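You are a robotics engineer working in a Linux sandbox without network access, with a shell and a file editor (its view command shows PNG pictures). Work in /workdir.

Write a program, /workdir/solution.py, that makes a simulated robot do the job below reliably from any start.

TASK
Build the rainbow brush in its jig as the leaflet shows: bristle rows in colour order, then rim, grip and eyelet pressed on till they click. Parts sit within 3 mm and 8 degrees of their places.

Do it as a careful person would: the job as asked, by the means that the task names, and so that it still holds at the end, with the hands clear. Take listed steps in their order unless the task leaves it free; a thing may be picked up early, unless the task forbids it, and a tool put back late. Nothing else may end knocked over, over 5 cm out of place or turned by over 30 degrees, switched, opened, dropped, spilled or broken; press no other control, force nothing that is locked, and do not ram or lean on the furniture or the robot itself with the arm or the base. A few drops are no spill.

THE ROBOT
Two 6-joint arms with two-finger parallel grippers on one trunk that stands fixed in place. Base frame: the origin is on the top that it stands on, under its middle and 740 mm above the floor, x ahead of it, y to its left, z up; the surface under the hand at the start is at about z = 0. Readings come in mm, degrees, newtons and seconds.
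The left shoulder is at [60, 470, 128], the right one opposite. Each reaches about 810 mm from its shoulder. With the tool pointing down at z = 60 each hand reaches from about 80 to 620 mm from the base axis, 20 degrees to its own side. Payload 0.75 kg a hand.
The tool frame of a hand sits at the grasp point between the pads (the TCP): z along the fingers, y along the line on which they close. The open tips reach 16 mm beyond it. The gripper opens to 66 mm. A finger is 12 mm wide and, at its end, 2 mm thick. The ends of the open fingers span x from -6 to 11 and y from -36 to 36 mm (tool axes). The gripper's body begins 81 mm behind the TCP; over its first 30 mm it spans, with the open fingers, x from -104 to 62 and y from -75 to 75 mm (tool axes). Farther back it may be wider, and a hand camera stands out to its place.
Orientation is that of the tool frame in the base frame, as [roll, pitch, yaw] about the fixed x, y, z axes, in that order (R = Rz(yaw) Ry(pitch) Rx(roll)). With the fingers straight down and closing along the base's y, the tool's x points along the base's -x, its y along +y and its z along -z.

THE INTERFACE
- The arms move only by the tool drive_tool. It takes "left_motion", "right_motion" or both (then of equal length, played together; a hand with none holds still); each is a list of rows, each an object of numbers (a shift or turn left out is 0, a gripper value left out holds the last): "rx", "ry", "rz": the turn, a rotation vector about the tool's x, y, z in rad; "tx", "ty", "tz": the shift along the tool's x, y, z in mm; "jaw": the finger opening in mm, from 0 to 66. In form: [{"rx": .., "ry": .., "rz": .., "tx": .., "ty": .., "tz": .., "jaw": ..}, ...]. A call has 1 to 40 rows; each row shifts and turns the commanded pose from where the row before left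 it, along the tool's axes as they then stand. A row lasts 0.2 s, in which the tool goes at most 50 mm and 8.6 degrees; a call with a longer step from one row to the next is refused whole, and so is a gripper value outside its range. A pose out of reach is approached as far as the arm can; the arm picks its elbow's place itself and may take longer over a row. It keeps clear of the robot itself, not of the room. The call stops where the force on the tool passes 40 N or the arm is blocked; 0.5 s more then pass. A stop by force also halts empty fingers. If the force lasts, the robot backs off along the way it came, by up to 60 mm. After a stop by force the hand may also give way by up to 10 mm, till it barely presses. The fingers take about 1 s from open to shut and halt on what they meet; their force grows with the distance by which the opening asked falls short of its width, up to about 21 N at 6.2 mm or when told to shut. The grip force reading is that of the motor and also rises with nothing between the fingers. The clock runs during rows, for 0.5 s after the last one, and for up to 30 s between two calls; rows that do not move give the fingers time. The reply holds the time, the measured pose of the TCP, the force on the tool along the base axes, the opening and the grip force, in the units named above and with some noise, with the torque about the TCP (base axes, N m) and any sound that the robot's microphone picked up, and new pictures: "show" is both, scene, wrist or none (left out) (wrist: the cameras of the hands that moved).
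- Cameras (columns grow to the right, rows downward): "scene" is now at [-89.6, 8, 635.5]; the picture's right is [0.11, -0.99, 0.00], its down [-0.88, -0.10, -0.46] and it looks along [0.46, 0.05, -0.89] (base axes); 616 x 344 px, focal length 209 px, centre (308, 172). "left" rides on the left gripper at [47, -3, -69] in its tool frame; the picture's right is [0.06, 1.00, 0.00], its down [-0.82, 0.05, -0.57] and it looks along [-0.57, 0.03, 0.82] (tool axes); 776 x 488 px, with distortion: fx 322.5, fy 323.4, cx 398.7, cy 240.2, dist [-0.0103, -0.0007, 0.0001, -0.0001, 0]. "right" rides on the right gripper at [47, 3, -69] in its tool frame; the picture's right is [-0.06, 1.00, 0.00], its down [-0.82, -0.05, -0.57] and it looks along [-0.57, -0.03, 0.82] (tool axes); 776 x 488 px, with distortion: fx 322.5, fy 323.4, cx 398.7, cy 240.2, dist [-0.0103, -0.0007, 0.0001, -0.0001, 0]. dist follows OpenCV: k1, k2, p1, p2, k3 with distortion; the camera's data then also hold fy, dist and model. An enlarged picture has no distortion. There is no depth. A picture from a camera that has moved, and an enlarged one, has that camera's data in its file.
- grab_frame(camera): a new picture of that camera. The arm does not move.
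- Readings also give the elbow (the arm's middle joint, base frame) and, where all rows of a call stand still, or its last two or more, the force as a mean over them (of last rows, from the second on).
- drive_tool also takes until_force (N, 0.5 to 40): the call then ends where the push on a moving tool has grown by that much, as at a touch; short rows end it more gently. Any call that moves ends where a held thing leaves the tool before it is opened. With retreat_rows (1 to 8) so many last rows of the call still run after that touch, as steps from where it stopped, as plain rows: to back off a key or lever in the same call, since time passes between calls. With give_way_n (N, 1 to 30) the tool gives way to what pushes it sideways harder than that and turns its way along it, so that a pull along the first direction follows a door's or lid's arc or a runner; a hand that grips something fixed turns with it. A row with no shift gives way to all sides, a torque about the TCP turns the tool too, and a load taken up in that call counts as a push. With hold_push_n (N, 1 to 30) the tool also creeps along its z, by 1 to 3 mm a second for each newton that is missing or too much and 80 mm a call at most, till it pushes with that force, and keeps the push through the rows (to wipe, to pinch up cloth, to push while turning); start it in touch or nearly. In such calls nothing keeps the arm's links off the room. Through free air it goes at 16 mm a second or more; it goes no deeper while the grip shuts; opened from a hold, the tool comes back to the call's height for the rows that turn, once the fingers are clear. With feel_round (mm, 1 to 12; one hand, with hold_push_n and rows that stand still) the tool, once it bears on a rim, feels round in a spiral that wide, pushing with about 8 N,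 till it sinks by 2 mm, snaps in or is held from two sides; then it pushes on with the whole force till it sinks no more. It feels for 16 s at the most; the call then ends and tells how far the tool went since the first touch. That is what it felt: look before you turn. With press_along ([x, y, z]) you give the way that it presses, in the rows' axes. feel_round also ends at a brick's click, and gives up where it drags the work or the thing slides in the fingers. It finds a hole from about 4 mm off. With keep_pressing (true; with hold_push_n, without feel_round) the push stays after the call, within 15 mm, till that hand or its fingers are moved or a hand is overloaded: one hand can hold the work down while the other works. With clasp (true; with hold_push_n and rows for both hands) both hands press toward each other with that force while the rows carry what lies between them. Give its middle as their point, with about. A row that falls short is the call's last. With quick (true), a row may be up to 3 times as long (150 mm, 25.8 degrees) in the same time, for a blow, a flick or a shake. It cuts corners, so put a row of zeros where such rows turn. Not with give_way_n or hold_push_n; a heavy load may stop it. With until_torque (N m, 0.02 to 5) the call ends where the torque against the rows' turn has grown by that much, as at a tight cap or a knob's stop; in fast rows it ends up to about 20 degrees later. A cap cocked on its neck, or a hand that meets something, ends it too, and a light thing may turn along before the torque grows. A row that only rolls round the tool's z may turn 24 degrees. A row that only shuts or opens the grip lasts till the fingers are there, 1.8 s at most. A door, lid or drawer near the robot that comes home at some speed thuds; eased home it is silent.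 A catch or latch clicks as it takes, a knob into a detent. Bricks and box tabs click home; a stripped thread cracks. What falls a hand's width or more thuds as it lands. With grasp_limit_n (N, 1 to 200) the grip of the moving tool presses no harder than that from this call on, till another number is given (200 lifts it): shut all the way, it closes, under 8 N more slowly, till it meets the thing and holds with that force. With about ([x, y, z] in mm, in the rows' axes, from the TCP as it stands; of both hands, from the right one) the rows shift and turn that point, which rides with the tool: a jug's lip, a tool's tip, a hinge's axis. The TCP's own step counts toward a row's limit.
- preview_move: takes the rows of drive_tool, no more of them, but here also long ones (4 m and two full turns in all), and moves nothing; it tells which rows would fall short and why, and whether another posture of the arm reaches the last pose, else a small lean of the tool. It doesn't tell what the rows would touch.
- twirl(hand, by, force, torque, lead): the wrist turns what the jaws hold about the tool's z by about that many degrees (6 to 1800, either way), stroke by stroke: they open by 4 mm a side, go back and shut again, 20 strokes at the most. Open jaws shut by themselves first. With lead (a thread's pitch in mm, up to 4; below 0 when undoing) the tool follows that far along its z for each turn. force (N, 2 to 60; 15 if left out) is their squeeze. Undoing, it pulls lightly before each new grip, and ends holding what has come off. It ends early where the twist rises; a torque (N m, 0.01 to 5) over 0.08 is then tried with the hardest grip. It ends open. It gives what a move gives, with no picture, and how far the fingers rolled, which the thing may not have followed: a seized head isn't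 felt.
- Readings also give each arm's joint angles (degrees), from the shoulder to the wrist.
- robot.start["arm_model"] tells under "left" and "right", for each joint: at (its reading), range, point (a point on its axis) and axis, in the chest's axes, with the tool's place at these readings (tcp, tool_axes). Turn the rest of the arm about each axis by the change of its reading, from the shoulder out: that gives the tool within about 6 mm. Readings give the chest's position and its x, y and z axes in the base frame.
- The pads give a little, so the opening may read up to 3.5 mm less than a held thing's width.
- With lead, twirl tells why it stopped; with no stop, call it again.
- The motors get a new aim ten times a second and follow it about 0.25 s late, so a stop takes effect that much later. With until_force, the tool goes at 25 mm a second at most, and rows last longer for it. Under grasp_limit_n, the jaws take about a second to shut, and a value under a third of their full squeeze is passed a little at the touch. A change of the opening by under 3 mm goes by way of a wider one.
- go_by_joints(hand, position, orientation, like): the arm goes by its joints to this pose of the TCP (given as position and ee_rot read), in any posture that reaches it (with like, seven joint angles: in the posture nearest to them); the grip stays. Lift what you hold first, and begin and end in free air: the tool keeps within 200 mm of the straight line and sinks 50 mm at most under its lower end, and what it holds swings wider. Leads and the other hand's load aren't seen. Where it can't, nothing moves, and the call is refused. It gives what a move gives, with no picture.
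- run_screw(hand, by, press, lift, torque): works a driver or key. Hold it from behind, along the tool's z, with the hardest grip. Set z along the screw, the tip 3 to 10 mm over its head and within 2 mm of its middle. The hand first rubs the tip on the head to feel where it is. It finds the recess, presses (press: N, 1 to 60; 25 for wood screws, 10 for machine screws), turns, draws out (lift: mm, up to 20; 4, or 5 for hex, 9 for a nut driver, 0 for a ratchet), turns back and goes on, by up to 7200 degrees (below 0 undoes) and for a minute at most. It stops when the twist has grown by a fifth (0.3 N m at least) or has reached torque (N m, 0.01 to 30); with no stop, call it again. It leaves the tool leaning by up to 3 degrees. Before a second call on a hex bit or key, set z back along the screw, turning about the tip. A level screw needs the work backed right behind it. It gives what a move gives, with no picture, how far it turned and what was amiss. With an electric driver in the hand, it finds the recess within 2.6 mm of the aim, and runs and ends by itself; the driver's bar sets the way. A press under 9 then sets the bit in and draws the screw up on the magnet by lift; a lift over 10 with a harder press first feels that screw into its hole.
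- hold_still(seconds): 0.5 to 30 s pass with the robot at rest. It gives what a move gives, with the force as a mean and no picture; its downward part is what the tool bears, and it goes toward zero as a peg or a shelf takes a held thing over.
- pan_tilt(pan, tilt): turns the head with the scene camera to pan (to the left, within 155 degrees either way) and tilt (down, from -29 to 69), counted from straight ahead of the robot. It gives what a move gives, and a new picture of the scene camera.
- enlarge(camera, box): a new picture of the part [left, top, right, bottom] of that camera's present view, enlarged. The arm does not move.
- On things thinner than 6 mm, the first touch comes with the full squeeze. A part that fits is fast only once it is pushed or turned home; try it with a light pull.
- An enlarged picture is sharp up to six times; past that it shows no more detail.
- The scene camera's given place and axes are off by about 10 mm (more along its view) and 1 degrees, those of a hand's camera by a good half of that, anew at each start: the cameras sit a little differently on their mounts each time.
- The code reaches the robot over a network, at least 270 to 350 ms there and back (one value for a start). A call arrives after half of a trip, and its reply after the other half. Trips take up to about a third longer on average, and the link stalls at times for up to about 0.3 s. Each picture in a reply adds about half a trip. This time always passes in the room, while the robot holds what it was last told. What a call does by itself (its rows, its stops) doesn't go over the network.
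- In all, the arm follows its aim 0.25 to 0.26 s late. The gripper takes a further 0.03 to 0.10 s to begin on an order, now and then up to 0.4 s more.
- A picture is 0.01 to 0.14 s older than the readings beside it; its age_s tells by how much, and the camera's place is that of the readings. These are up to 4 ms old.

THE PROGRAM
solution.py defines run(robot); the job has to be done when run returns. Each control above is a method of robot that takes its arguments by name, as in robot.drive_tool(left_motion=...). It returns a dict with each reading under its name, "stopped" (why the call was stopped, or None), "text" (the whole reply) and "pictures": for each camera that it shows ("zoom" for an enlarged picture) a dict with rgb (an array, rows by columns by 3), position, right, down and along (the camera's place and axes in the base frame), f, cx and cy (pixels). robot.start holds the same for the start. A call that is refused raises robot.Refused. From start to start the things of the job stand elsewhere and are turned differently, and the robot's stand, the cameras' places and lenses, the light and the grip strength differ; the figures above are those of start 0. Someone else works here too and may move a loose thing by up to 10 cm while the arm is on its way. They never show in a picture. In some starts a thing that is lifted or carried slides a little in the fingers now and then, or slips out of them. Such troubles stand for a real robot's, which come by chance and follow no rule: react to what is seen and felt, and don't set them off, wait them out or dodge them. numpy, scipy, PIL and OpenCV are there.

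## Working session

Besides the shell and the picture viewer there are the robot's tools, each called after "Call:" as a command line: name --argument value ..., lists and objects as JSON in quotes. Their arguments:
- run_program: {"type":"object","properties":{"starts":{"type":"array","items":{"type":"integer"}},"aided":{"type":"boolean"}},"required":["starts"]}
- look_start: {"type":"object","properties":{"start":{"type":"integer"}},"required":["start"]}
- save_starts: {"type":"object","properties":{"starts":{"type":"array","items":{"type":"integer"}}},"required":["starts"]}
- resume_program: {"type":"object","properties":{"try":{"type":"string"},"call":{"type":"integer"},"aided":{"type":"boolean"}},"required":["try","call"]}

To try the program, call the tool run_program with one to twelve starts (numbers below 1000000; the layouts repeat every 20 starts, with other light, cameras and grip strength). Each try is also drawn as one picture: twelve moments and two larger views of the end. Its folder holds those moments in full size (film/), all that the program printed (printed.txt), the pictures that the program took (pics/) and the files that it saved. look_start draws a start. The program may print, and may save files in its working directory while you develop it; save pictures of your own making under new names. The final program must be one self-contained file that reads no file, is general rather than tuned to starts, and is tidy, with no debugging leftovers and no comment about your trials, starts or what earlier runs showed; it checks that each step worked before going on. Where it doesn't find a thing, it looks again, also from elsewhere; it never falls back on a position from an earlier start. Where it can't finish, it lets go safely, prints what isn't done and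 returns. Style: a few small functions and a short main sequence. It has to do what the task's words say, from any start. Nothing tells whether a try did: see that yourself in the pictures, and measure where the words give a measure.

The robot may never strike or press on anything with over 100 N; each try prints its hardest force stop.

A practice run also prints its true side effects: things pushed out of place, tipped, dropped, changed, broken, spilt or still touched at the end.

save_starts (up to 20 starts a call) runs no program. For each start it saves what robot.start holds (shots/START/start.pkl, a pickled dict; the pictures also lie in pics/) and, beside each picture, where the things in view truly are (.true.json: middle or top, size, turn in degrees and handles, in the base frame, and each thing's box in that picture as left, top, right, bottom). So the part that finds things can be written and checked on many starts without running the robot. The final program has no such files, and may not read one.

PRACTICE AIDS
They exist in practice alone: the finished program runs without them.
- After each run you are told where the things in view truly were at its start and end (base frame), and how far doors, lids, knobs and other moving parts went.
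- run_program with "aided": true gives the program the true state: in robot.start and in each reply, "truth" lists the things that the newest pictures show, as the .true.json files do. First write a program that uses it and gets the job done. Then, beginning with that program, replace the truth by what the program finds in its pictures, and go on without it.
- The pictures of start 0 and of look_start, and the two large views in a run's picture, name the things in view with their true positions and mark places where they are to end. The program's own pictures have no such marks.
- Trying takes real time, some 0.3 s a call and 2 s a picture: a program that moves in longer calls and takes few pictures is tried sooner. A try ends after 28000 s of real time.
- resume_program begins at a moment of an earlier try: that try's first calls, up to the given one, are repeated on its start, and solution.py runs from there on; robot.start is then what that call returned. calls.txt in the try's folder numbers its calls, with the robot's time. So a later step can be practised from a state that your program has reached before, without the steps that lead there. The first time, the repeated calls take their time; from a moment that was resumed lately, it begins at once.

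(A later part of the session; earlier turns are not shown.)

```bash
cd /workdir && cat src/c_vision.py
```

```text
# ------------------------------------------------------------------ fitting shapes to pictures

MAP = np.array([[4, 0, -100], [0, 4, -700], [0, 0, 1]])     # from the cells of a map to the table
TILTS = [(0, 0, 0)] + [axis * angle for axis in np.eye(3)[:2] for angle in (-26, -13, 13, 26)]


class View:
    """An enlarged picture. Poses of things in it are given in the frame of its camera."""

    def __init__(self, picture, balance=1.0):
        rgb = cv2.GaussianBlur(picture["rgb"].astype(np.float32), (0, 0), 0.7)
        self.rgb = rgb * (1 + np.float32(balance - 1) * np.clip((250 - rgb.max(2, keepdims=True)) / 60, 0, 1))
        self.grey = np.sqrt(self.rgb.mean(2) + 5)
        self.f, self.centre = picture["f"], np.array([picture["cx"], picture["cy"]]) - 0.5
        axes = Rotation.from_matrix(np.array([picture[k] for k in ("right", "down", "along")]).T)
        self.camera = pose(picture["position"], axes.as_rotvec(degrees=True))
        self.hidden = np.zeros(self.grey.shape, np.uint8)
        self.glare = self.tape = np.zeros_like(self.grey)

    def project(self, X):
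        return X[..., :2] / np.maximum(X[..., 2:], 5) * self.f + self.centre

    def ray(self, uv):
        return np.append((uv - self.centre) / self.f, 1)

    def normals(self, T, points, directions):
        X = apply(T, points)
        uv = self.project(X)
        t = self.project(X + 0.01 * directions @ T[:3, :3].T) - uv
        return uv, t[:, ::-1] * (-1, 1) / (norm(t, axis=1, keepdims=True) + 1e-12)

    def sees(self, uv):
        inside = np.all((uv > 4) & (uv < np.array(self.grey.shape[::-1]) - 5), axis=1)
        return inside & (pixel(self.hidden, uv) == 0)

    def hulls(self, T, solids):
        for solid in solids:
            uv = np.clip(self.project(apply(T, solid)), -9e3, 9e3).astype(np.float32)
            order = cv2.convexHull(uv, returnPoints=False).ravel()
            yield solid[order], uv[order]

    def mask(self, T, solids):
        mask = np.zeros(self.grey.shape, np.uint8)
        for _, uv in self.hulls(T, solids):
            cv2.fillConvexPoly(mask, np.rint(uv * 16).astype(np.int32), 1, cv2.LINE_8, 4)
        return mask

    def hide(self, T, solids, margin=4):
        self.hidden |= grown(self.mask(T, solids), margin)

    def disc(self, diameter):
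        """A disc as large as one of this diameter on the table."""
        size = int(diameter * self.f / self.camera[2, 3] / 2) * 2 + 1
        return cv2.getStructuringElement(cv2.MORPH_ELLIPSE if size < 20 else cv2.MORPH_RECT, (size, size))

    def without(self, parts, jig, margin=8):
        """A copy in which these parts are marked as hiding things, where they are when fitted."""
        rest = copy.copy(self)
        rest.hidden = self.hidden.copy()
        for part in parts:
            rest.hide(inv(self.camera) @ jig @ part.home, part.solids, margin)
        return rest

    def around(self, point, radius):
        """The piece of the picture around a point."""
        X, piece = apply(inv(self.camera), point), copy.copy(self)
        low, high = (np.maximum(self.project(X) + side * radius * self.f / X[2], 0).astype(int) for side in (-1, 1))
        piece.centre = self.centre - low
        piece.rgb, piece.grey, piece.hidden, piece.glare, piece.tape = (
            image[low[1]:high[1], low[0]:high[0]] for image in (self.rgb, self.grey, self.hidden, self.glare, self.tape))
        return piece

    def silhouette(self, T, solids, step=4):
        """Points of the solids that lie on their common outline, with the outline's directions."""
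        points, directions = [], []
        for corners, uv in self.hulls(T, solids):
            along = np.r_[0, np.cumsum(norm(np.roll(uv, -1, 0) - uv, axis=1))]
            s = np.arange(step / 2, min(along[-1], 5e3), step)
            k = np.searchsorted(along, s, "right") - 1
            side = np.roll(corners, -1, 0)[k] - corners[k]
            points.append(corners[k] + side * ((s - along[k]) / np.diff(along)[k])[:, None])
            directions.append(-side)
        points, directions, mask = np.vstack(points), np.vstack(directions), self.mask(T, solids)
        uv, n = self.normals(T, points, directions)
        outer = (pixel(mask, uv + 1.6 * n) == 0) & (pixel(mask, uv + 3.5 * n) == 0)
        return points[outer], directions[outer]


def pixel(image, uv):
    u, v = np.rint(uv).astype(int).T
    return image[np.clip(v, 0, image.shape[0] - 1), np.clip(u, 0, image.shape[1] - 1)]


def grown(mask, margin):
    return cv2.dilate(mask, cv2.getStructuringElement(cv2.MORPH_ELLIPSE, (2 * margin + 1,) * 2))


def profiles(image, uv, n, reach):
    """The image along each normal, from inside to outside."""
    steps = np.arange(-reach, reach + 1)[None, :, None]
    lines = [((uv + k * n[:, ::-1] * (-1, 1))[:, None] + steps * n[:, None]).astype(np.float32) for k in (-1.2, 0, 1.2)]
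    return np.mean([cv2.remap(image, line, None, cv2.INTER_LINEAR, borderMode=cv2.BORDER_REPLICATE) for line in lines], 0)


def strongest(steps):
    """For each profile of steps, the place and height of its best peak, near ones preferred."""
    a, b, c = steps[:, :-2], steps[:, 1:-1], steps[:, 2:]
    s = np.arange(b.shape[1]) - b.shape[1] // 2
    score = np.where((b >= a) & (b >= c), np.sqrt(np.maximum(b, 0)), 0) * np.exp(-0.8 * (s / s[-1]) ** 2)
    k = np.arange(len(b)), score.argmax(1)
    offset = s[k[1]] + np.clip((a[k] - c[k]) / np.minimum(2 * (a[k] - 2 * b[k] + c[k]), -1e-6), -0.5, 0.5)
    return offset, np.where(score[k] > 0, b[k], 0)


def grey_steps(view, signs):
    def measure(uv, n, reach):
        p = profiles(view.grey, uv, n, reach + 2)
        steps = p[:, 2:] - p[:, :-2]
        offset, height = strongest(np.where(signs[:, None] == 0, abs(steps), steps * signs[:, None]))
        return offset, np.clip((height - 0.08) / 0.25, 0, 1)
    return measure


def any_steps(view):
    image = np.sqrt(view.rgb + 5)

    def measure(uv, n, reach):
        p = profiles(image, uv, n, reach + 2)
        offset, height = strongest(norm(p[:, 2:] - p[:, :-2], axis=2))
        return offset, np.clip((height - 0.12) / 0.4, 0, 1)
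    return measure


def colour_steps(view, likeness):
    image = np.dstack([view.rgb, likeness])

    def measure(uv, n, reach):
        p = profiles(image, uv, n, reach + 4)
        gate = (0.1 + p[:, :-6, 3]) * (1 - 0.7 * p[:, 6:, 3])
        steps = norm(p[:, 4:-2, :3] - p[:, 2:-4, :3], axis=2)
        offset, height = strongest(steps * cv2.blur(gate, (5, 1)))
        return offset, np.clip((height - 1.5) / 5, 0, 1)
    return measure


def refine(view, T, edges, measure, spread, reaches, expected=None):
    """Moves the pose T till its edges lie on those of the picture.

    spread tells how far each of its six coordinates may be from the expected pose.
    Gives the pose, and the share of the visible edges that the picture confirms."""
    expected, stiffness, share = T if expected is None else expected, 1 / np.square(spread), 0
    for reach in reaches:
        points, directions = edges(T)
        if len(points) < 12:
            return T, 0
        uv, n = view.normals(T, points, directions)
        offset, weight = measure(uv, n, reach)
        goal, seen, scale = uv + offset[:, None] * n, view.sees(uv), max(1, reach / 3)
        for _ in range(4):
            X = apply(T, points)
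            miss = ((goal - view.project(X)) * n).sum(1)
            pull = (view.f / X[:, 2:] * np.c_[n, -(n * X[:, :2]).sum(1) / X[:, 2]]) @ T[:3, :3]
            J = np.c_[pull, np.radians(np.cross(points, pull))]
            w = 0.2 * weight * seen / (scale + miss ** 2 / scale) ** 2
            back = inv(T) @ expected
            x = np.linalg.solve(J.T @ (J * w[:, None]) + np.diag(stiffness),
                                J.T @ (w * miss) + stiffness * np.r_[back[:3, 3], turn_of(back)])
            T = T @ pose(x[:3], x[3:])
        share = (weight * seen * (abs(miss) < 1.2)).sum() / max(seen.sum(), 40)
    return T, share


def best(fits):
    return max(fits, key=lambda fit: fit[1])


def on_plane(view, T, uv, height):
    """Where the ray through a pixel meets the plane z = height of the pose T, in the frame of T."""
    eye, ray = inv(T)[:3, 3], view.ray(uv) @ T[:3, :3]
    return eye + ray * (height - eye[2]) / ray[2]


def shifted(view, T, anchor, shift):
    """The pose, slid in its own xy plane so that the anchor point moves by some pixels."""
    return T @ pose(on_plane(view, T, view.project(apply(T, anchor)) + shift, anchor[2]) - anchor)


def search_edges(view, guesses, edges, signs, reach):
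    """The guess, shifted by up to reach pixels, whose edges meet the most brightness steps."""
    small = cv2.resize(cv2.GaussianBlur(view.grey, (0, 0), 2), None, fx=1 / 3, fy=1 / 3, interpolation=cv2.INTER_AREA)
    gu, gv = (np.pad(cv2.Sobel(small, -1, k, 1 - k) / 8, reach) for k in (1, 0))
    shifts, found = np.arange(-reach // 3, reach // 3 + 1), []
    for T in guesses:
        points, directions = edges(T)
        uv, n = view.normals(T, points, directions)
        seen = view.sees(uv)
        if seen.sum() < 12:
            continue
        u, v = (np.rint((uv[seen] - 1) / 3).astype(int) + reach).T
        at = v[:, None, None] + shifts[:, None], u[:, None, None] + shifts
        sign = np.broadcast_to(signs, seen.shape)[seen, None, None]
        step = gu[at] * n[seen, 0, None, None] + gv[at] * n[seen, 1, None, None]
        _, score, _, peak = cv2.minMaxLoc(np.clip(np.where(sign == 0, abs(step), step * sign), -0.3, 0.3).sum(0))
        found.append((score, shifted(view, T, points[seen].mean(0), 3 * shifts[list(peak)])))
    return max(found, key=lambda f: f[0])[1] if found else guesses[0]


def search_region(view, likeness, guesses, solids, reach):
    """The guesses, each shifted by up to reach pixels to match a patch of colour; the best first."""
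    def half(image):
        return np.pad(cv2.resize(image.astype(np.float32), None, fx=0.5, fy=0.5, interpolation=cv2.INTER_AREA), reach + 4)

    votes, r, found = half((3 * likeness - 1) * (1 - view.hidden)), reach // 2, []
    for T in guesses:
        mask = half(view.mask(T, solids))
        around = grown(mask, 2)
        x, y, w, h = cv2.boundingRect((around > 0).astype(np.uint8))
        if w:
            template = (1.4 * mask - 0.4 * around)[y:y + h, x:x + w]
            scores = cv2.matchTemplate(votes[y - r:y + h + r, x - r:x + w + r], template, cv2.TM_CCORR)
            _, score, _, peak = cv2.minMaxLoc(scores)
            found.append((score, shifted(view, T, np.vstack(solids).mean(0), 2 * (np.array(peak) - r))))
    return [T for _, T in sorted(found, key=lambda f: -f[0])]


def fit_jig(view, T, reach, spread):
    points, directions, signs = JIG_EDGES
    if reach:
        guesses = [pose((0, 0, dz)) @ T @ flat(0, 0, yaw) for yaw in (-6, -3, 0, 3, 6) for dz in (-12, -6, 0, 6, 12)]
        T = search_edges(view, guesses, lambda _: (points, directions), signs, reach)
    return refine(view, T, lambda _: (points, directions), grey_steps(view, signs), spread, (12, 9, 6, 4, 3, 3))


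def white_balance(view, T):
    """The gains that make the jig at the pose T look grey."""
    rgb = view.rgb[(view.mask(T, [JIG_BLOCK]) > view.hidden) & (view.rgb.max(2) < 245) & (view.rgb.min(2) > 70)]
    grey = np.median(rgb / rgb.mean(1, keepdims=True), 0) if len(rgb) > 200 else np.ones(3)
    return 1 / grey


def fit_fingers(view, T, opening):
    def edges(T):
        points, directions = view.silhouette(T, finger_solids(opening, 50), 3)
        return points[points[:, 2] > -30], directions[points[:, 2] > -30]

    guesses = [search_edges(view, [pose((0, 0, dz)) @ T], edges, 1, 120) for dz in range(-20, 21, 4)]
    return best(refine(view, guess, edges, grey_steps(view, np.ones(1)), (9, 9, 9, 0.5, 0.5, 0.5), (12, 9, 6, 4, 3, 3))
                for guess in guesses)


def likeness(view, part):
    """How much each pixel has the colour of the part, from 0 to 1; less than that on the tape."""
    hue, saturation, _ = cv2.split(cv2.cvtColor(view.rgb / 255, cv2.COLOR_RGB2HSV))
    off = abs((hue - part.hue + 180) % 360 - 180)
    like = np.clip(2 - off / part.hue_range, 0, 1) * np.clip((saturation - part.saturation) / 0.12, 0, 1)
    like = np.where(view.tape * part.yellow, np.float32(-0.1), like)
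    return np.maximum(like, view.glare) if part.topple or part.size[2] < 20 else like


def mark_glare(view, jig):
    """Small pale spots beside the jig: the lamps shining in the top of a part, whatever its colour."""
    value = view.rgb.max(2)
    ground = cv2.morphologyEx(value, cv2.MORPH_OPEN, view.disc(22))
    view.glare = np.clip((value - 1.1 * ground - 10) / 20, 0, 1) * np.clip((view.rgb.min(2) - 140) / 30, 0, 1)
    view.glare *= 1 - grown(view.mask(inv(view.camera) @ jig, [JIG_BLOCK, BRUSH_BLOCK]), 2)


def mark_tape(view):
    """The yellow tape on the table. Unlike the yellow parts it has no fine detail."""
    yellow = (np.maximum(likeness(view, ROWS[2]), likeness(view, EYELET)) > 0.2).astype(np.uint8)
    rgb = np.clip(view.rgb, 0, 255).astype(np.uint8)
    fine = cv2.absdiff(rgb, cv2.medianBlur(rgb, max(5, len(view.disc(5))))).max(2) * yellow
    detail = cv2.blur(fine.astype(np.float32), view.disc(7).shape) > 8
    view.tape = grown(yellow, 2) > cv2.dilate(detail.astype(np.uint8), view.disc(10))


def patches(view, part):
    """Patches of the part's colour: how badly the size of each agrees with it, and where it lies on the table."""
    mask = ((likeness(view, part) > 0.5) & (view.hidden == 0)).astype(np.uint8)
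    mask = cv2.morphologyEx(cv2.morphologyEx(mask, cv2.MORPH_CLOSE, view.disc(5)), cv2.MORPH_OPEN, view.disc(3))
    _, _, stats, centres = cv2.connectedComponentsWithStats(mask)
    found = []
    for area, centre in zip(stats[1:, 4], centres[1:]):
        point = on_plane(view, inv(view.camera), centre, 11) * (1, 1, 0)
        if area > 12 and (view.camera[:3, :3] @ view.ray(centre))[2] < -0.2 and on_table(point):
            share = area / max(1, view.mask(inv(view.camera) @ pose(point), part.solids).sum())
            if 0.15 < share < 4:
                found.append((abs(np.log(share)), point))
    return sorted(found, key=lambda f: f[0])


def fit_standing(view, part, point, reach=22):
    """The pose of a part that stands within some millimetres of a point on the table, and the share confirmed."""
    view = view.around(point, part.size.max() / 2 + reach + 25)
    guesses = [inv(view.camera) @ flat(*point[:2], yaw, point[2]) for yaw in range(0, 360 // len(part.turns), 10)]
    T, share = part.fit(view, guesses, int(reach * view.f / guesses[0][2, 3]), (9, 9, 3, 0.5, 2 if part.topple else 0.5, 9))
    place = level(view.camera @ T)
    return place, share - 0.03 * max(0, abs(place[2, 3] - point[2]) - 4)


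def fit_askew(view, part, point):
    """The same for a part that has fallen onto something, and lies higher than the table or aslant."""
    view = view.around(point, part.size.max() / 2 + 70)
    guesses = [inv(view.camera) @ flat(*point[:2], yaw, z) @ pose(turn=tilt)
               for z in (8, 22, 38) for tilt in TILTS for yaw in range(0, 360 // len(part.turns), 12)]
    T, share = part.fit(view, guesses, int(40 * view.f / guesses[0][2, 3]), (9,) * 6)
    return view.camera @ T, share


def on_table(point):
    return -150 < point[0] < 700 and abs(point[1]) < 580 and norm(point) > 55


def from_above(view, image):
    """The picture laid out on the table, in the cells of MAP."""
    lens = np.array([[view.f, 0, view.centre[0]], [0, view.f, view.centre[1]], [0, 0, 1]])
    return cv2.warpPerspective(image, inv(lens @ inv(view.camera)[:3, [0, 1, 3]] @ MAP), (300, 350))


def find_pale(view, plan, yaws):
    """Where in front of the robot a pale figure lies. plan(x, y) tells where it is pale (1) and the ground dark (-1)."""
    top = from_above(view, np.sqrt(view.rgb.min(2)))
    x, y, found = *np.meshgrid(*[np.arange(-240, 241, 4)] * 2), []
    for yaw in yaws:
        c, s = np.cos(np.radians(yaw)), np.sin(np.radians(yaw))
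        figure = plan(c * x + s * y, c * y - s * x)
        kernel = (figure > 0) / (figure > 0).sum() - (figure < 0) / (figure < 0).sum()
        _, score, _, (u, v) = cv2.minMaxLoc(cv2.filter2D(top, -1, kernel)[100:250, 45:230])
        found.append((flat(*(MAP @ (u + 45, v + 100, 1))[:2], yaw), score))
    return best(found)[0]


def clutter(view):
    """The cells of MAP in or near which there is anything but bare table or mat."""
    steps = cv2.morphologyEx(np.log(view.rgb + 90), cv2.MORPH_GRADIENT, np.ones((3, 3)))
    return grown((from_above(view, steps.max(2)) > 0.125).astype(np.uint8), 3)
```

```bash
cd /workdir && cat src/d_arm.py src/e_parts.py
```

```text
# ------------------------------------------------------------------ the arms

SHOULDERS = {"left": np.array([60, 470, 128.]), "right": np.array([60, -470, 128.])}
JOINT_AXES = np.eye(3)[[2, 1, 1, 2, 1, 2]]
LINKS = ((0, 0, 0), (0, 0, 0), (60, 0, 300), (0, 0, 300), (0, 0, 0), (0, 0, 0))
LIMITS = np.array([(-165, -95, 41, -70, 15, -168), (165, 67, 170, 70, 120, 168)])
FRICTION = np.array([0.29, 0.7, 0.55, 0.12, 0.1, 0.22])     # degrees by which a turning joint trails its aim
STIFFNESS = np.array([43, 265, 227, 10.4, 37, 10.4])        # N m per radian
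TIPS = pose((0, 0, 16))                 # the fingertips in the tool frame
HAND = 216                              # from the wrist to the fingertips
FAR = 640                               # the greatest distance from a shoulder at which a part is handled well
DOWN = pose(turn=(180, 0, 0))
HAND_BODY = np.array([(x, y, z) for x in np.linspace(-104, 62, 7) for y in np.linspace(-75, 75, 7) for z in (-97, -130, -160)]
                     + [(x, y, -250) for x in (-40, 40) for y in (-40, 40)])
HAND_POINTS = np.vstack([HAND_BODY, *finger_solids(40, 60)])


class Trouble(Exception):
    """A step has not worked."""


def forward(side, q):
    """The pose of the fingertips at the joint angles q."""
    T = pose(SHOULDERS[side])
    for link, axis, angle in zip(LINKS, JOINT_AXES, q):
        T = T @ pose(link, axis * angle)
    return T @ pose((0, 0, HAND))


def joints(side, T):
    """The joint angles for a pose of the fingertips; the arm is stretched towards one out of reach."""
    x, y, z = T[:3, 3] - HAND * T[:3, 2] - SHOULDERS[side]
    upper, crank = np.hypot(60, 300), np.arctan2(60, 300)
    bend = np.arccos(np.clip((x * x + y * y + z * z - upper ** 2 - 300 ** 2) / (600 * upper), -1, 1))
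    lift = np.arctan2(np.hypot(x, y), z) - np.arctan2(300 * np.sin(bend), upper + 300 * np.cos(bend)) - crank
    waist, lift, elbow = np.degrees([np.arctan2(y, x), lift, bend + crank])
    M = inv(flat(0, 0, waist) @ pose(turn=(0, lift + elbow, 0))) @ T
    wrist = np.degrees([np.arctan2(M[1, 2], M[0, 2]), np.arccos(M[2, 2]), np.arctan2(M[2, 1], -M[2, 0])])
    return np.r_[waist, lift, elbow, wrist]


def sag(q):
    """How far gravity bends the joints from their aims."""
    upper, fore, hand = np.sin(np.radians([q[1] + 11.3, q[1] + q[2], q[1] + q[2] + q[4]]))
    return np.array([0, 1.1 * upper + 0.56 * fore + 0.18 * hand, 0.56 * fore + 0.13 * hand, 0, 0.2 * hand, 0])


def strain(side, q, force):
    """How far the aims must lie beyond the joints for the fingertips to push with this force."""
    levers = np.array([forward(side, q + step)[:3, 3] - forward(side, q)[:3, 3] for step in np.eye(6)]) / np.radians(1000)
    return np.degrees(levers @ force / STIFFNESS)


def sweep(side, A, B):
    """Poses from A to B along which the joints turn evenly and the height changes evenly, with a soft start and stop."""
    a, b = joints(side, A), joints(side, B)

    def at(share):
        T = forward(side, a + (b - a) * share)
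        return raised(T, A[2, 3] + (B[2, 3] - A[2, 3]) * share - T[2, 3])

    steps = [inv(at(k / 6)) @ at((k + 1) / 6) for k in range(6)]
    n = int(6 * max(max(norm(S[:3, 3]) / 28, norm(turn_of(S)) / 6.5) for S in steps)) + 4
    speed = np.minimum(3, np.minimum(np.arange(n) + 1, n - np.arange(n)))
    return [at(share) for share in np.cumsum(speed) / speed.sum()]


def row_between(A, B):
    """The row of drive_tool that leads from one pose of the fingertips to another, and the pose that it leads to."""
    step = TIPS @ inv(A) @ B @ inv(TIPS)
    shift, turn = step[:3, 3].round(1), np.radians(turn_of(step)).round(4)
    row = dict(zip(("tx", "ty", "tz", "rx", "ry", "rz"), np.r_[shift, turn].tolist()))
    return row, A @ inv(TIPS) @ pose(shift, np.degrees(turn)) @ TIPS


class Arm:
    """One arm. Its poses are those of the fingertips, corrected by what its camera has measured."""

    def __init__(self, robot, side):
        self.robot, self.side, self.reply = robot, side, robot.start
        self.read_mount = inv(self.reading()) @ View(robot.start["pictures"][side]).camera
        self.mount = self.read_mount    # the camera, seen from the fingertips
        self.offsets = np.zeros(6)      # true joint angles less their readings
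        self.balance = 1                # white balance of the camera
        self.measured = False           # whether these three have been found
        self.aim = None                 # the pose last commanded
        self.stopped = False            # whether a stop has left that pose unsure
        self.lag = 0                    # by how much the joints have fallen short of the last move
        self.jig = None                 # the jig, as this arm has seen it
        self.leaflet = None             # seen from the jig
        self.part = self.held = None    # what the fingers hold, and its pose seen from their tips
        self.missed = []                # the ways of taking a part that have failed since one last worked
        self.heard = ""                 # the sounds since the last part was fitted

    def value(self, name):
        return self.reply[self.side + "_" + name]

    def reading(self):
        turn = Rotation.from_euler("xyz", self.value("ee_rot"), degrees=True).as_rotvec(degrees=True)
        return pose(self.value("position"), turn) @ TIPS

    def corrected(self, reading):
        return forward(self.side, joints(self.side, reading) + self.offsets)

    def where(self):
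        return self.corrected(self.reading())

    def solids(self):
        """The room that the arm takes up, at the most."""
        T, cube = self.where(), block(130, 130, 130, 1) - (0, 0, 65)
        ends = SHOULDERS[self.side], self.value("elbow"), apply(T, (0, 0, -HAND)), T[:3, 3]
        return [np.vstack([a + cube, b + cube]) for a, b in zip(ends, ends[1:])] + [apply(T, HAND_BODY)]

    def aim_for(self, T, lead=0):
        q = joints(self.side, T) - self.offsets
        return forward(self.side, q - sag(q) + lead)

    def room(self, T):
        """How far the hand stays from the leaflet, and its body from the table and the brush."""
        x, y, height = apply(inv(level(self.jig)) @ T, HAND_BODY).T
        u, v, z = abs(apply(inv(level(self.jig) @ self.leaflet) @ T, HAND_POINTS)).T
        return min(np.max([u - 210, 0.94 * (v - 96 * (1 - z / 265)), z - 265], 0).min(),
                   np.min(height + 5 - 40 * (abs(x) < 130) * (abs(y) < 45)))

    def spare(self, T):
        """How many degrees are left to the nearest end of a joint."""
        q = joints(self.side, T) - self.offsets
        return np.min([q - LIMITS[0], LIMITS[1] - q])

    def reaches(self, T):
        return self.spare(T) > 0 and self.room(T) > 15

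    def ease(self, T):
        """How well the arm gets to a pose, from 0 (not or barely) to 4 (with plenty of room all round)."""
        body, shoulder = apply(T, HAND_BODY)[:, :2], SHOULDERS[self.side][:2]
        from_mast = min(norm(body, axis=1).min(), norm(np.linspace(shoulder, apply(T, (0, 0, -HAND))[:2], 30), axis=1).min() - 40)
        gaps = self.room(T) - 10, from_mast - 15, norm(body - shoulder, axis=1).min() - 50
        return int(np.clip(min(2 * self.spare(T), *gaps) / 10, 0, 4))

    def aims_along(self, poses, forces=None, trim=0):
        """Aims for a path, with each joint ahead of it by its friction and by the force to push with."""
        aims, last = [], joints(self.side, self.where())
        for k, T in enumerate(poses):
            q = joints(self.side, T)
            lead = FRICTION * np.clip((q - last) / 0.05, -1, 1) + trim
            aims.append(self.aim_for(T, lead if forces is None else lead + strain(self.side, q, forces[k])))
            last = q
        return aims

    def preview(self, poses):
        rows, aim = [], self.aim
        for goal in self.aims_along(poses)[::-(len(poses) // 41 + 1)][::-1]:
            row, aim = row_between(aim, goal)
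            rows.append(row)
        return self.robot.preview_move(**{self.side + "_motion": rows})["text"]

    def can_be_at(self, T):
        if not self.reaches(T):
            return False
        verdict = self.preview([T])
        return "fall short" not in verdict or "another posture of the arm reaches" in verdict

    def drawn_in(self, T, radius):
        """The pose, brought to this distance from the shoulder."""
        out = (T[:3, 3] - SHOULDERS[self.side]) * (1, 1, 0)
        return pose(out * (radius / norm(out) - 1)) @ T

    def paths(self, goal, height, below):
        """Free paths to a pose: up to the given height, across, and down, with room to go on below."""
        further = [pose((x, y, -below)) @ goal for x, y in ((0, 0), (3, 0), (0, 3), (-3, 0), (0, -3))] if below else []
        for radius in (None, 400, 320, 240) if self.reaches(goal) and self.can_be_at(raised(goal, -below)) else ():
            start = self.where()
            A, B = (raised(T, max(0, height - T[2, 3])) for T in (start, goal))
            stops = [A, B] if radius is None else [A, self.drawn_in(A, radius), self.drawn_in(B, radius), B]
            path = between(start, A, 15) + sum((sweep(self.side, *leg) for leg in zip(stops, stops[1:])), [])
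            path += between(B, goal, 12)
            if min(map(self.room, path)) > min(14, self.room(start) - 2) and "fall short" not in self.preview(path + further):
                yield path

    def try_going(self, goals, height=65, below=0, **options):
        """Goes to the first of the poses to which there is a free path. Tells which that is, or gives None."""
        for k, goal in enumerate(goals):
            for path in self.paths(goal, height, below):
                try:
                    self.follow(path, **options)
                    return k
                except Trouble:
                    if self.reply["stopped"]:
                        raise
                    self.swing(self.where())
        return None

    def go(self, goals, *ways, **options):
        k = self.try_going(goals, *ways, **options)
        if k is None:
            raise Trouble("there is no free path for the %s arm" % self.side)
        return k

    def swing(self, T):
        """Goes by the joints, through free air. After this the commanded pose is known exactly."""
        aim = self.aim_for(T)
        tool = aim @ inv(TIPS)
        self.reply = self.robot.go_by_joints(
            hand=self.side, position=tool[:3, 3].tolist(), like=self.value("joint angles"),
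            orientation=Rotation.from_matrix(tool[:3, :3]).as_euler("xyz", degrees=True).tolist())
        self.heard += self.reply.get("heard") or ""
        self.stopped = bool(self.reply["stopped"])
        self.aim = self.aim_for(self.where()) if self.stopped else aim

    def send(self, rows, **options):
        """One call of drive_tool. Tells what has cut it short, if anything has."""
        self.reply = self.robot.drive_tool(**{self.side + "_motion": rows}, **options)
        self.heard += self.reply.get("heard") or ""
        hitch = self.reply["stopped"] or ("out of reach" if "out of reach" in self.reply["text"] else None)
        if hitch or options:
            self.aim, self.stopped = self.aim_for(self.where()), True
        return hitch

    def drive(self, aims, jaw=None):
        """Commands one row for each of these poses."""
        rows = []
        for goal in aims:
            for aim in between(self.aim, goal, 45, 8.3):
                row, self.aim = row_between(self.aim, aim)
                rows.append(row)
        if jaw is not None:
            rows[0]["jaw"] = float(jaw)
        for k in range(0, len(rows), 40):
            if hitch := self.send(rows[k:k + 40]):
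                raise Trouble("the %s arm was %s" % (self.side, hitch))

    def follow(self, poses, forces=None, trim=0, jaw=None):
        aims = self.aims_along(poses, forces, trim)
        self.drive(aims + aims[-1:] * 2, jaw)
        self.lag = trim + joints(self.side, poses[-1]) - joints(self.side, self.where())
        if norm((self.where() - poses[-1])[:3, 3]) > 15 and not self.stopped:
            self.stopped = True
            raise Trouble("the %s arm does not get where it is sent" % self.side)

    def move(self, T, step=10, **options):
        self.follow(between(self.where(), T, step, 4), **options)

    def sink_to(self, T):
        """Goes down to a pose in two steps, of which the second makes up for the lag of the first."""
        self.move(raised(T, 5), 6)
        self.move(T, 3, trim=self.lag)

    def rise(self, dz, step=10):
        self.move(raised(self.where(), dz), step)
        if self.stopped:
            self.swing(self.where())

    def grip(self, opening):
        self.drive([self.aim], np.clip(opening, 0, 66))

    def park(self):
        out = np.sign(SHOULDERS[self.side][1])
        parked = flat(233, 570 * out, 180 + 30 * out, 300) @ DOWN
        if self.aim is None:
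            self.swing(parked)
        elif norm((self.where() - parked)[:3, 3]) > 40 and self.try_going([parked], 75) is None:
            self.go([parked], 160)

    def look(self, box=(104, 0, 676, 360)):
        """An enlarged picture of the hand camera, with the fingers marked as hiding things."""
        view = View(self.robot.enlarge(camera=self.side, box=list(box))["pictures"]["zoom"], self.balance)
        view.reading = view.camera @ inv(self.read_mount)
        view.camera = self.corrected(view.reading) @ self.mount
        view.hide(inv(self.mount), finger_solids(self.value("opening"), 60))
        return view

    def facing(self, point, yaw, distance, lean=0):
        """The pose from which the camera looks at a point."""
        T = flat(0, 0, yaw) @ DOWN @ pose(turn=(0, lean, 0))
        return pose(point - apply(T @ self.mount, (0, -0.15 * distance, distance))) @ T

    def views_of(self, point, distance, size):
        """Pictures of a place on the table, each from another side and so many pixels wide of it."""
        top = max(0, 192 - int(size))
        ahead = joints(self.side, pose(point) @ DOWN)[0] + 180
        for rolls in ((0, 40, -40), (80, 120, 155), (-80, -120, -155)):
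            poses = [self.facing(point, ahead + roll, distance + more, lean)
                     for more, lean in ((0, 0), (0, -20), (30, 15)) for roll in rolls]
            if self.try_going(poses, jaw=66) is not None:
                yield self.look((388 - int(1.59 * size), top, 388 + int(1.59 * size), top + 2 * int(size)))

# ------------------------------------------------------------------ the parts

class Part:
    """A part of the brush. Its frame lies in the middle of its underside; the fingers close along its y axis."""

    slips = (0, 0, 6), (0, 4.5, 0), (0, 9, 0)   # (x, y, turn) by which a fit to a picture is apt to be off
    rest, topple, endwise = np.eye(4), 0, False     # for a shape that has tipped over: how, by how much and which way

    def __init__(self, name, solids, colour, home, depth, lead, tilt, slack, height, holds, turns=(0, 180), span=None, rests=()):
        self.name, self.solids, self.home = name, solids, home
        self.hue, self.hue_range, self.saturation = colour
        self.yellow = 30 < self.hue < 60
        self.size = np.ptp(np.vstack(solids), axis=0)
        self.depth = depth                      # from where it enters its seat down to where it is home
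        self.lead = np.array(lead, float)       # the point that enters first
        self.tilt = np.array(tilt, float)       # how it is tilted to enter
        self.slack = np.array([*slack, 0])      # how far from the wall of its seat it is set down
        self.height = height                    # where the fingertips take it
        self.holds = holds                      # places (x, y, turn, width) to take it by; it is fitted by the first
        self.turns = turns                      # the turns about z that leave it the same
        self.span = span                        # for a part that clicks: the opening with which to press on it
        self.upright = self
        self.lying = [self.toppled(*rest) for rest in rests]

    def grasp(self, lean, hold):
        return flat(*hold[:3], self.height) @ pose(turn=(0, lean, 0)) @ DOWN

    def outline(self, view, T):
        return view.silhouette(T, self.solids)

    def fit(self, view, guesses, reach, spread):
        """The best pose near one of the guesses, and the share of the outline that the picture confirms."""
        def edges(T):
            return self.outline(view, T)

        def try_from(starts):
            for T in starts:
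                if best(fits)[1] < 0.85:
                    T, share = refine(view, T, edges, colour_steps(view, like), spread, (8, 6, 4, 3, 3))
                    if share:
                        uv, n = view.normals(T, *edges(T))
                        spill = (pixel(like, uv + 5 * n) * view.sees(uv + 5 * n)).sum() / view.sees(uv).sum().clip(1)
                        fits.append((T, share - spill, share))

        like, fits = likeness(view, self), [(guesses[0], -1, 0)]
        try_from(guesses[:1])
        try_from(search_region(view, like, guesses, self.solids, reach)[:5])
        if best(fits)[2] > 0.2:
            try_from([best(fits)[0] @ flat(*side * np.array(slip)) for slip in self.slips for side in (-1, 1)])
        return best(fits)[::2]

    def seated(self):
        """What is still seen of the part when it is home."""
        shape, surface = copy.copy(self), self.depth - 0.3 if self in ROWS + [GRIP] else 0
        shape.solids = [np.maximum(solid, (-99, -99, surface)) for solid in self.solids]
        return shape

    def toppled(self, angle, endwise=False):
        """The shape of the part when it has tipped over, with its top towards x. It is taken by its first solid, or lengthwise."""
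        shape, turn = copy.copy(self), pose(turn=(0, angle, 0)) @ flat(0, 0, 90 * endwise)
        middle = apply(turn, self.solids[0].mean(0))
        shape.rest = pose((-middle[0], 0, -apply(turn, np.vstack(self.solids))[:, 2].min())) @ turn
        shape.solids = [apply(shape.rest, solid) for solid in self.solids]
        shape.topple, shape.endwise, shape.turns, shape.lying = angle, endwise, self.turns if angle == 180 else (0,), []
        shape.height = max(4.5, shape.solids[0][:, 2].mean() - 2)
        low, high = np.vstack(shape.solids).min(0), np.vstack(shape.solids).max(0)
        shape.holds = [(0, 0, turn, high[1] - low[1]) for turn in (180, 0)]
        shape.holds += [((low[0] + high[0]) / 2, 0, turn, high[0] - low[0]) for turn in (90, -90) if 85 < angle < 100]
        return shape


class Eyelet(Part):
    """It is polished and mirrors whatever is near, so it is known by its edges rather than by its colour."""

    slips = (1.5, 0, 0), (0, 1.5, 0)
    rings = [oval(r, r, z, n=n) for r, z, n in (
        (2.6, 14, 30), (2.6, 0, 30), (7.5, 14, 60), (5, 0, 40), (9, 12.5, 40), (9, 6, 40), (5, 6, 20))]

    def outline(self, view, T):
        eye, points, directions = inv(T @ self.rest)[:3, 3], np.zeros((0, 3)), np.zeros((0, 3))
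        across = np.cross(eye, (0, 0, 1)) / norm(eye[:2])
        sides = np.array([side * across * (5 if z < 6 else 9) + (0, 0, z) for side in (-1, 1) for z in np.r_[0.8:12:0.4]])
        for edge, along in [(ring, np.cross(ring, (0, 0, 1))) for ring in self.rings] + [(sides, 0 * sides + (0, 0, 1))]:
            rays = edge[:, None] + np.r_[0.7:20][:, None] * eye / norm(eye)
            inside = norm(rays[..., :2], axis=2) < np.interp(rays[..., 2], (0, 6, 6.01, 12.5, 14), (5, 5, 9, 9, 7.5), 0, 0)
            uv, taken = (view.project(apply(T @ self.rest, p)) for p in (edge, points))
            new = (norm(uv[:, None] - taken, axis=2).min(1, initial=99) > 4) & ~inside.any(1)
            points, directions = np.vstack([points, edge[new]]), np.vstack([directions, along[new]])
        even = np.unique(view.project(apply(T @ self.rest, points)) // (0.7 * view.f / norm(eye)), return_index=True, axis=0)[1]
        return apply(self.rest, points[even]), directions[even] @ self.rest[:3, :3].T

    def fit(self, view, guesses, reach, spread):
        def edges(T):
            return self.outline(view, T)

        def fit_from(T):
            return refine(view, T, edges, measure, spread, (6, 4, 3, 3))

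        measure, like = any_steps(view), likeness(view, self)
        starts = [T for k in range(0, len(guesses), 3) for T in (
            search_edges(view, guesses[k:k + 3], edges, 0, reach), *search_region(view, like, guesses[k:k + 3], self.solids, reach)[:1])]
        fits = [fit_from(T) for T in guesses[:1] + starts]
        fits += [fit_from(best(fits)[0] @ flat(*side * np.array(slip))) for slip in self.slips for side in (-1, 1)]
        T, share = best(fits)
        return (T @ flat(0, 0, yaw_of(inv(T) @ guesses[0])) if len(self.turns) > 2 else T), share


def bristle_row(k, colour, hue, hue_range, count, pitch):
    length = SLOT_LENGTHS[k] - 0.8
    return Part(colour + " bristle row", row_solids(length, count, pitch), (hue, hue_range, 0.12 if colour == "purple" else 0.25),
                flat(HEAD + 14 * (k - 3), 0, 0, 15), 9, (4.5, length / 2, 0), (-120 / length, 12, 0), (-1.4, -1.6), 15,
                [(0, 0, 0, (count - 1) * pitch + 2), (0, 0, 90, 6.5)], rests=((94,), (108, True)))


ROWS = [bristle_row(k, *row) for k, row in enumerate([
    ("red", 1, 6, 4, 5.33), ("orange", 16, 6, 6, 4.78), ("yellow", 48, 8, 7, 4.42), ("green", 103, 12, 7, 4.45),
    ("teal", 185, 12, 7, 4.42), ("blue", 229, 11, 6, 4.78), ("purple", 261, 11, 4, 5.33)])]
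RIM = Part("brush rim", rim_solids(), (327, 15, 0.08), flat(HEAD, 0, 0, 20), 4, (50, 17, 0), (-2, 1.5, 0), (1.2, 1.2), 3,
           [(0, 0, 0, 58), (0, 23.3, 0, 11), (0, -23.3, 0, 11), (56.6, 0, 90, 11), (-56.6, 0, 90, 11)], span=46)
GRIP = Part("handle grip", [block(60, 15, 11, 2)], (327, 15, 0.08), flat(POCKET, 0, 0, 16), 4, (30, 7.5, 0), (-8, 2.5, 0), (-1.6, -1.4), 7,
            [(0, 0, 0, 15), (20, 0, 0, 15), (-20, 0, 0, 15)], span=2)
EYELET = Eyelet("hanging eyelet", eyelet_solids(), (39, 12, 0.2), flat(HOLE, 0, 0, 14), 6, (5, 0, 0), (0, 24, 0), (-3.2, 0), 7.5,
                [(0, 0, 0, 18)], range(0, 360, 30), span=5, rests=((32,), (57,), (90,), (180,)))
PARTS = ROWS + [RIM, GRIP, EYELET]
```

```bash
cd /workdir && cat src/f_bench.py
```

```text
# ------------------------------------------------------------------ measuring an arm against the jig

def solve_arm(arm, sights, mount, mount_spread):
    """Finds the joint offsets, the camera's mount and the jig's place that agree best with all sights of the jig."""
    def model(x):
        return mount @ pose(x[6:9], x[9:12]), arm.jig @ flat(*x[12:])

    def misses(x):
        camera, jig = model(x)
        out = [x / np.r_[1, 1, 1, 3, 3, 3, [mount_spread] * 3, 0.5, 0.5, 0.5, 20, 20, 3]]
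        for q, T in sights:
            E, centre = inv(jig) @ forward(arm.side, q + x[:6]) @ camera @ T, apply(inv(T), (0, 0, 150))
            out += [(apply(E, centre) - centre) / 0.6, turn_of(E) / 0.25]
        return np.concatenate(out)

    x = least_squares(misses, np.zeros(15), loss="soft_l1").x
    arm.offsets, (arm.mount, arm.jig) = x[:6], model(x)
    arm.residual = abs(misses(x)[15:]).max()  # DEBUG


def jig_viewpoints(arm, used):
    """Poses from which the arm sees the jig, those most unlike the used ones first."""
    poses = [arm.facing(apply(arm.jig, (x, 0, 22)), yaw, distance, lean) for x in (-70, -10, 54)
             for yaw in range(90, 271, 20) for distance in (160, 190) for lean in (-25, 0, 12)]
    poses = [T for T in poses if T[2, 3] > 70 and arm.reaches(T) and arm.room(T) > 45]
    if not poses:
        return []
    angles = np.array([joints(arm.side, T) for T in poses + used]) * (2, 1, 1, 2, 2, 0.4)
    new, old = angles[:len(poses)], angles[len(poses):]
    rank = -norm(new[:, None] - old, axis=2).min(1) if used else norm(new - new.mean(0), axis=1)
    return [poses[k] for k in np.argsort(rank)]


def calibrate(arm):
    views, sights, used, gains = [], [], [], []
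    while len(sights) < 5:
        if len(views) == 12:
            raise Trouble("the %s camera does not find the jig" % arm.side)
        poses = jig_viewpoints(arm, used)
        used.append(poses[arm.go(poses, 100, jaw=66)])
        views.append(arm.look())
        T, share = fit_jig(views[-1], inv(views[-1].camera) @ arm.jig, 60 if len(sights) > 2 else 150, (20, 20, 20, 5, 5, 5))
        if share > 0.65:
            sights.append((joints(arm.side, views[-1].reading), T))
            gains.append(white_balance(views[-1], T))
            solve_arm(arm, sights, arm.read_mount, 5)
    views[0].grey, views[0].hidden[:] = np.max([view.grey for view in views], 0), 0
    fingers, share = fit_fingers(views[0], inv(arm.read_mount), arm.value("opening"))
    solve_arm(arm, sights, inv(fingers) if share > 0.6 else arm.mount, 0.2)
    arm.balance, arm.measured = np.median(gains, 0), True
    print("cal", arm.side, len(views), "res %.1f" % arm.residual, arm.offsets)  # DEBUG


# ------------------------------------------------------------------ the table

class Bench:
    """The two arms, and what the head's camera has told about the table."""

    def __init__(self, robot):
        self.robot, self.arms = robot, [Arm(robot, side) for side in SHOULDERS]
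        self.eye, self.balance = None, 1        # the head's camera: its corrected pose and its white balance
        self.jig = self.leaflet = None
        self.clutter = True                     # the cells of MAP that are not known to be bare
        self.leads = {}                         # for each loose part, the points where it may be, with their scores
        self.visited = []                       # the points where the present part has been looked for
        self.fitted = []

    def park(self, but=None):
        for arm in self.arms:
            if arm is not but:
                arm.park()

    def call(self, arm):
        """Gets an arm ready for work and the other one out of its way."""
        self.park(but=arm)
        self.scan()
        if not arm.measured:
            calibrate(arm)
            for other in self.arms:
                other.jig = other.jig if other.measured else arm.jig
        arm.swing(arm.where())

    def loose(self):
        return [part for part in PARTS if part not in self.fitted]

    def visits(self, point, radius=15):
        return sum(norm((point - other)[:2]) < radius for other in self.visited)

    def tick_off(self, part):
        """Notes a part as fitted. What was seen where it stood was no other part."""
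        self.fitted.append(part)
        self.leads = {other: [lead for lead in found if not self.visits(lead[0])] for other, found in self.leads.items()}
        self.visited = []
        for arm in self.arms:
            arm.heard, arm.missed = "", []

    def frame_for(self, arm):
        """Leads from the head's idea of the table to that of an arm."""
        return level(arm.jig) @ inv(self.jig)

    def distance(self, arm, point):
        return norm((apply(self.frame_for(arm), point) - SHOULDERS[arm.side])[:2])

    def overview(self):
        """A sharp picture of all that the head sees, put together from nine enlarged ones."""
        tiles = [self.robot.enlarge(camera="scene", box=[u, v, u + 206, v + 115])["pictures"]["zoom"]
                 for v in (0, 114, 228) for u in (0, 205, 410)]
        first = tiles[0]
        rgb = np.zeros(np.multiply(first["rgb"].shape, (3, 3, 1)), np.uint8)
        for tile in tiles:
            k = first["f"] / tile["f"]
            place = np.array([[k, 0, first["cx"] - k * tile["cx"]], [0, k, first["cy"] - k * tile["cy"]]])
            cv2.warpAffine(np.array(tile["rgb"], np.uint8), place, rgb.shape[1::-1], rgb, borderMode=cv2.BORDER_TRANSPARENT)
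        return dict(first, rgb=rgb)

    def set_up(self):
        """Finds the jig, the leaflet and the parts."""
        self.park()
        for pan, tilt in ((0, 64), (20, 60), (-20, 60), (0, 52)):
            frame = View(self.robot.pan_tilt(pan=pan, tilt=tilt)["pictures"]["scene"])
            picture = self.overview()
            view = View(picture)
            rough = inv(view.camera) @ find_pale(frame, jig_plan, range(-180, 0, 5))
            T, share = best(fit_jig(view, rough @ flat(0, 0, turn), 24, (20, 20, 20, 1, 1, 3)) for turn in (0, 180))
            if share > 0.6:
                break
        else:
            raise Trouble("the brush is not seen in its jig")
        self.jig = flat(*on_plane(view, inv(view.camera), view.project(T[:3, 3]), 0)[:2], yaw_of(view.camera @ T))
        self.balance = white_balance(view, T)
        self.eye = frame.camera = self.jig @ inv(T)
        self.leaflet = find_pale(frame, leaflet_plan, range(-130, -50, 2))
        for arm in self.arms:
            arm.jig, arm.leaflet = self.jig, inv(self.jig) @ self.leaflet
        self.survey(picture)

    def scan(self):
        """Notes where the table is bare. What the arms hide stays as it was last seen."""
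        view = View(self.robot.grab_frame(camera="scene")["pictures"]["scene"])
        view.camera = self.eye
        for arm in self.arms:
            view.hide(inv(self.eye), arm.solids(), 1)
        self.clutter = np.where(from_above(view, view.hidden), self.clutter, clutter(view))

    def prepare(self, view, frame):
        """Readies a picture for the search for loose parts."""
        mark_tape(view)
        mark_glare(view, frame @ self.jig)
        view.hide(inv(view.camera) @ frame @ self.leaflet, [LEAFLET_BLOCK], 8)
        return view

    def view_for(self, part, view, frame):
        """The picture less the fitted parts that are of much the same colour as this one."""
        return view.without([other for other in self.fitted if abs(other.hue - part.hue) < 20], frame @ self.jig, 3)

    def survey(self, picture=None):
        """Finds out anew where the loose parts may be."""
        self.park()
        view = View(picture or self.overview(), self.balance)
        view.camera = self.eye
        self.prepare(view, np.eye(4))
        for part in sorted(self.loose(), key=lambda part: -part.size.max()):
            fits = sightings(self.view_for(part, view, np.eye(4)), part)
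            self.leads[part] = [(T[:3, 3] * (1, 1, 0), score) for T, score in fits]
            if fits and fits[0][1] > 0.3 and part is not ROWS[2]:
                view.hide(inv(view.camera) @ fits[0][0], part.solids, 2)
        print("survey", ncall(), {p.name[:5]: (self.leads[p][0][0][:2].round().tolist(), len(self.leads[p])) if self.leads[p] else None for p in PARTS if p not in self.fitted})  # DEBUG

    def is_bare(self, points):
        """Whether the table is bare under those of the points that are low enough to meet a part."""
        low = points[points[:, 2] < 36]
        return not pixel(self.clutter, (low[:, :2] - MAP[:2, 2]) / MAP[0, 0]).any()

    def ease(self, arm, T):
        """How well an arm gets to a pose that is given as the head sees the table."""
        fit = self.distance(arm, T[:3, 3]) < FAR and self.is_bare(apply(T, HAND_BODY))
        return arm.ease(self.frame_for(arm) @ T) if fit else 0


def sightings(view, part):
    """Poses at which the part may stand, each with its score; the likeliest first."""
    fits = []
    for misfit, point in patches(view, part)[:10]:
        T, share = fit_standing(view, part, point, 14)
        fits.append((T if share > 0.3 else pose(point), share - 0.2 * misfit))
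    return sorted(fits, key=lambda fit: -fit[1])
```

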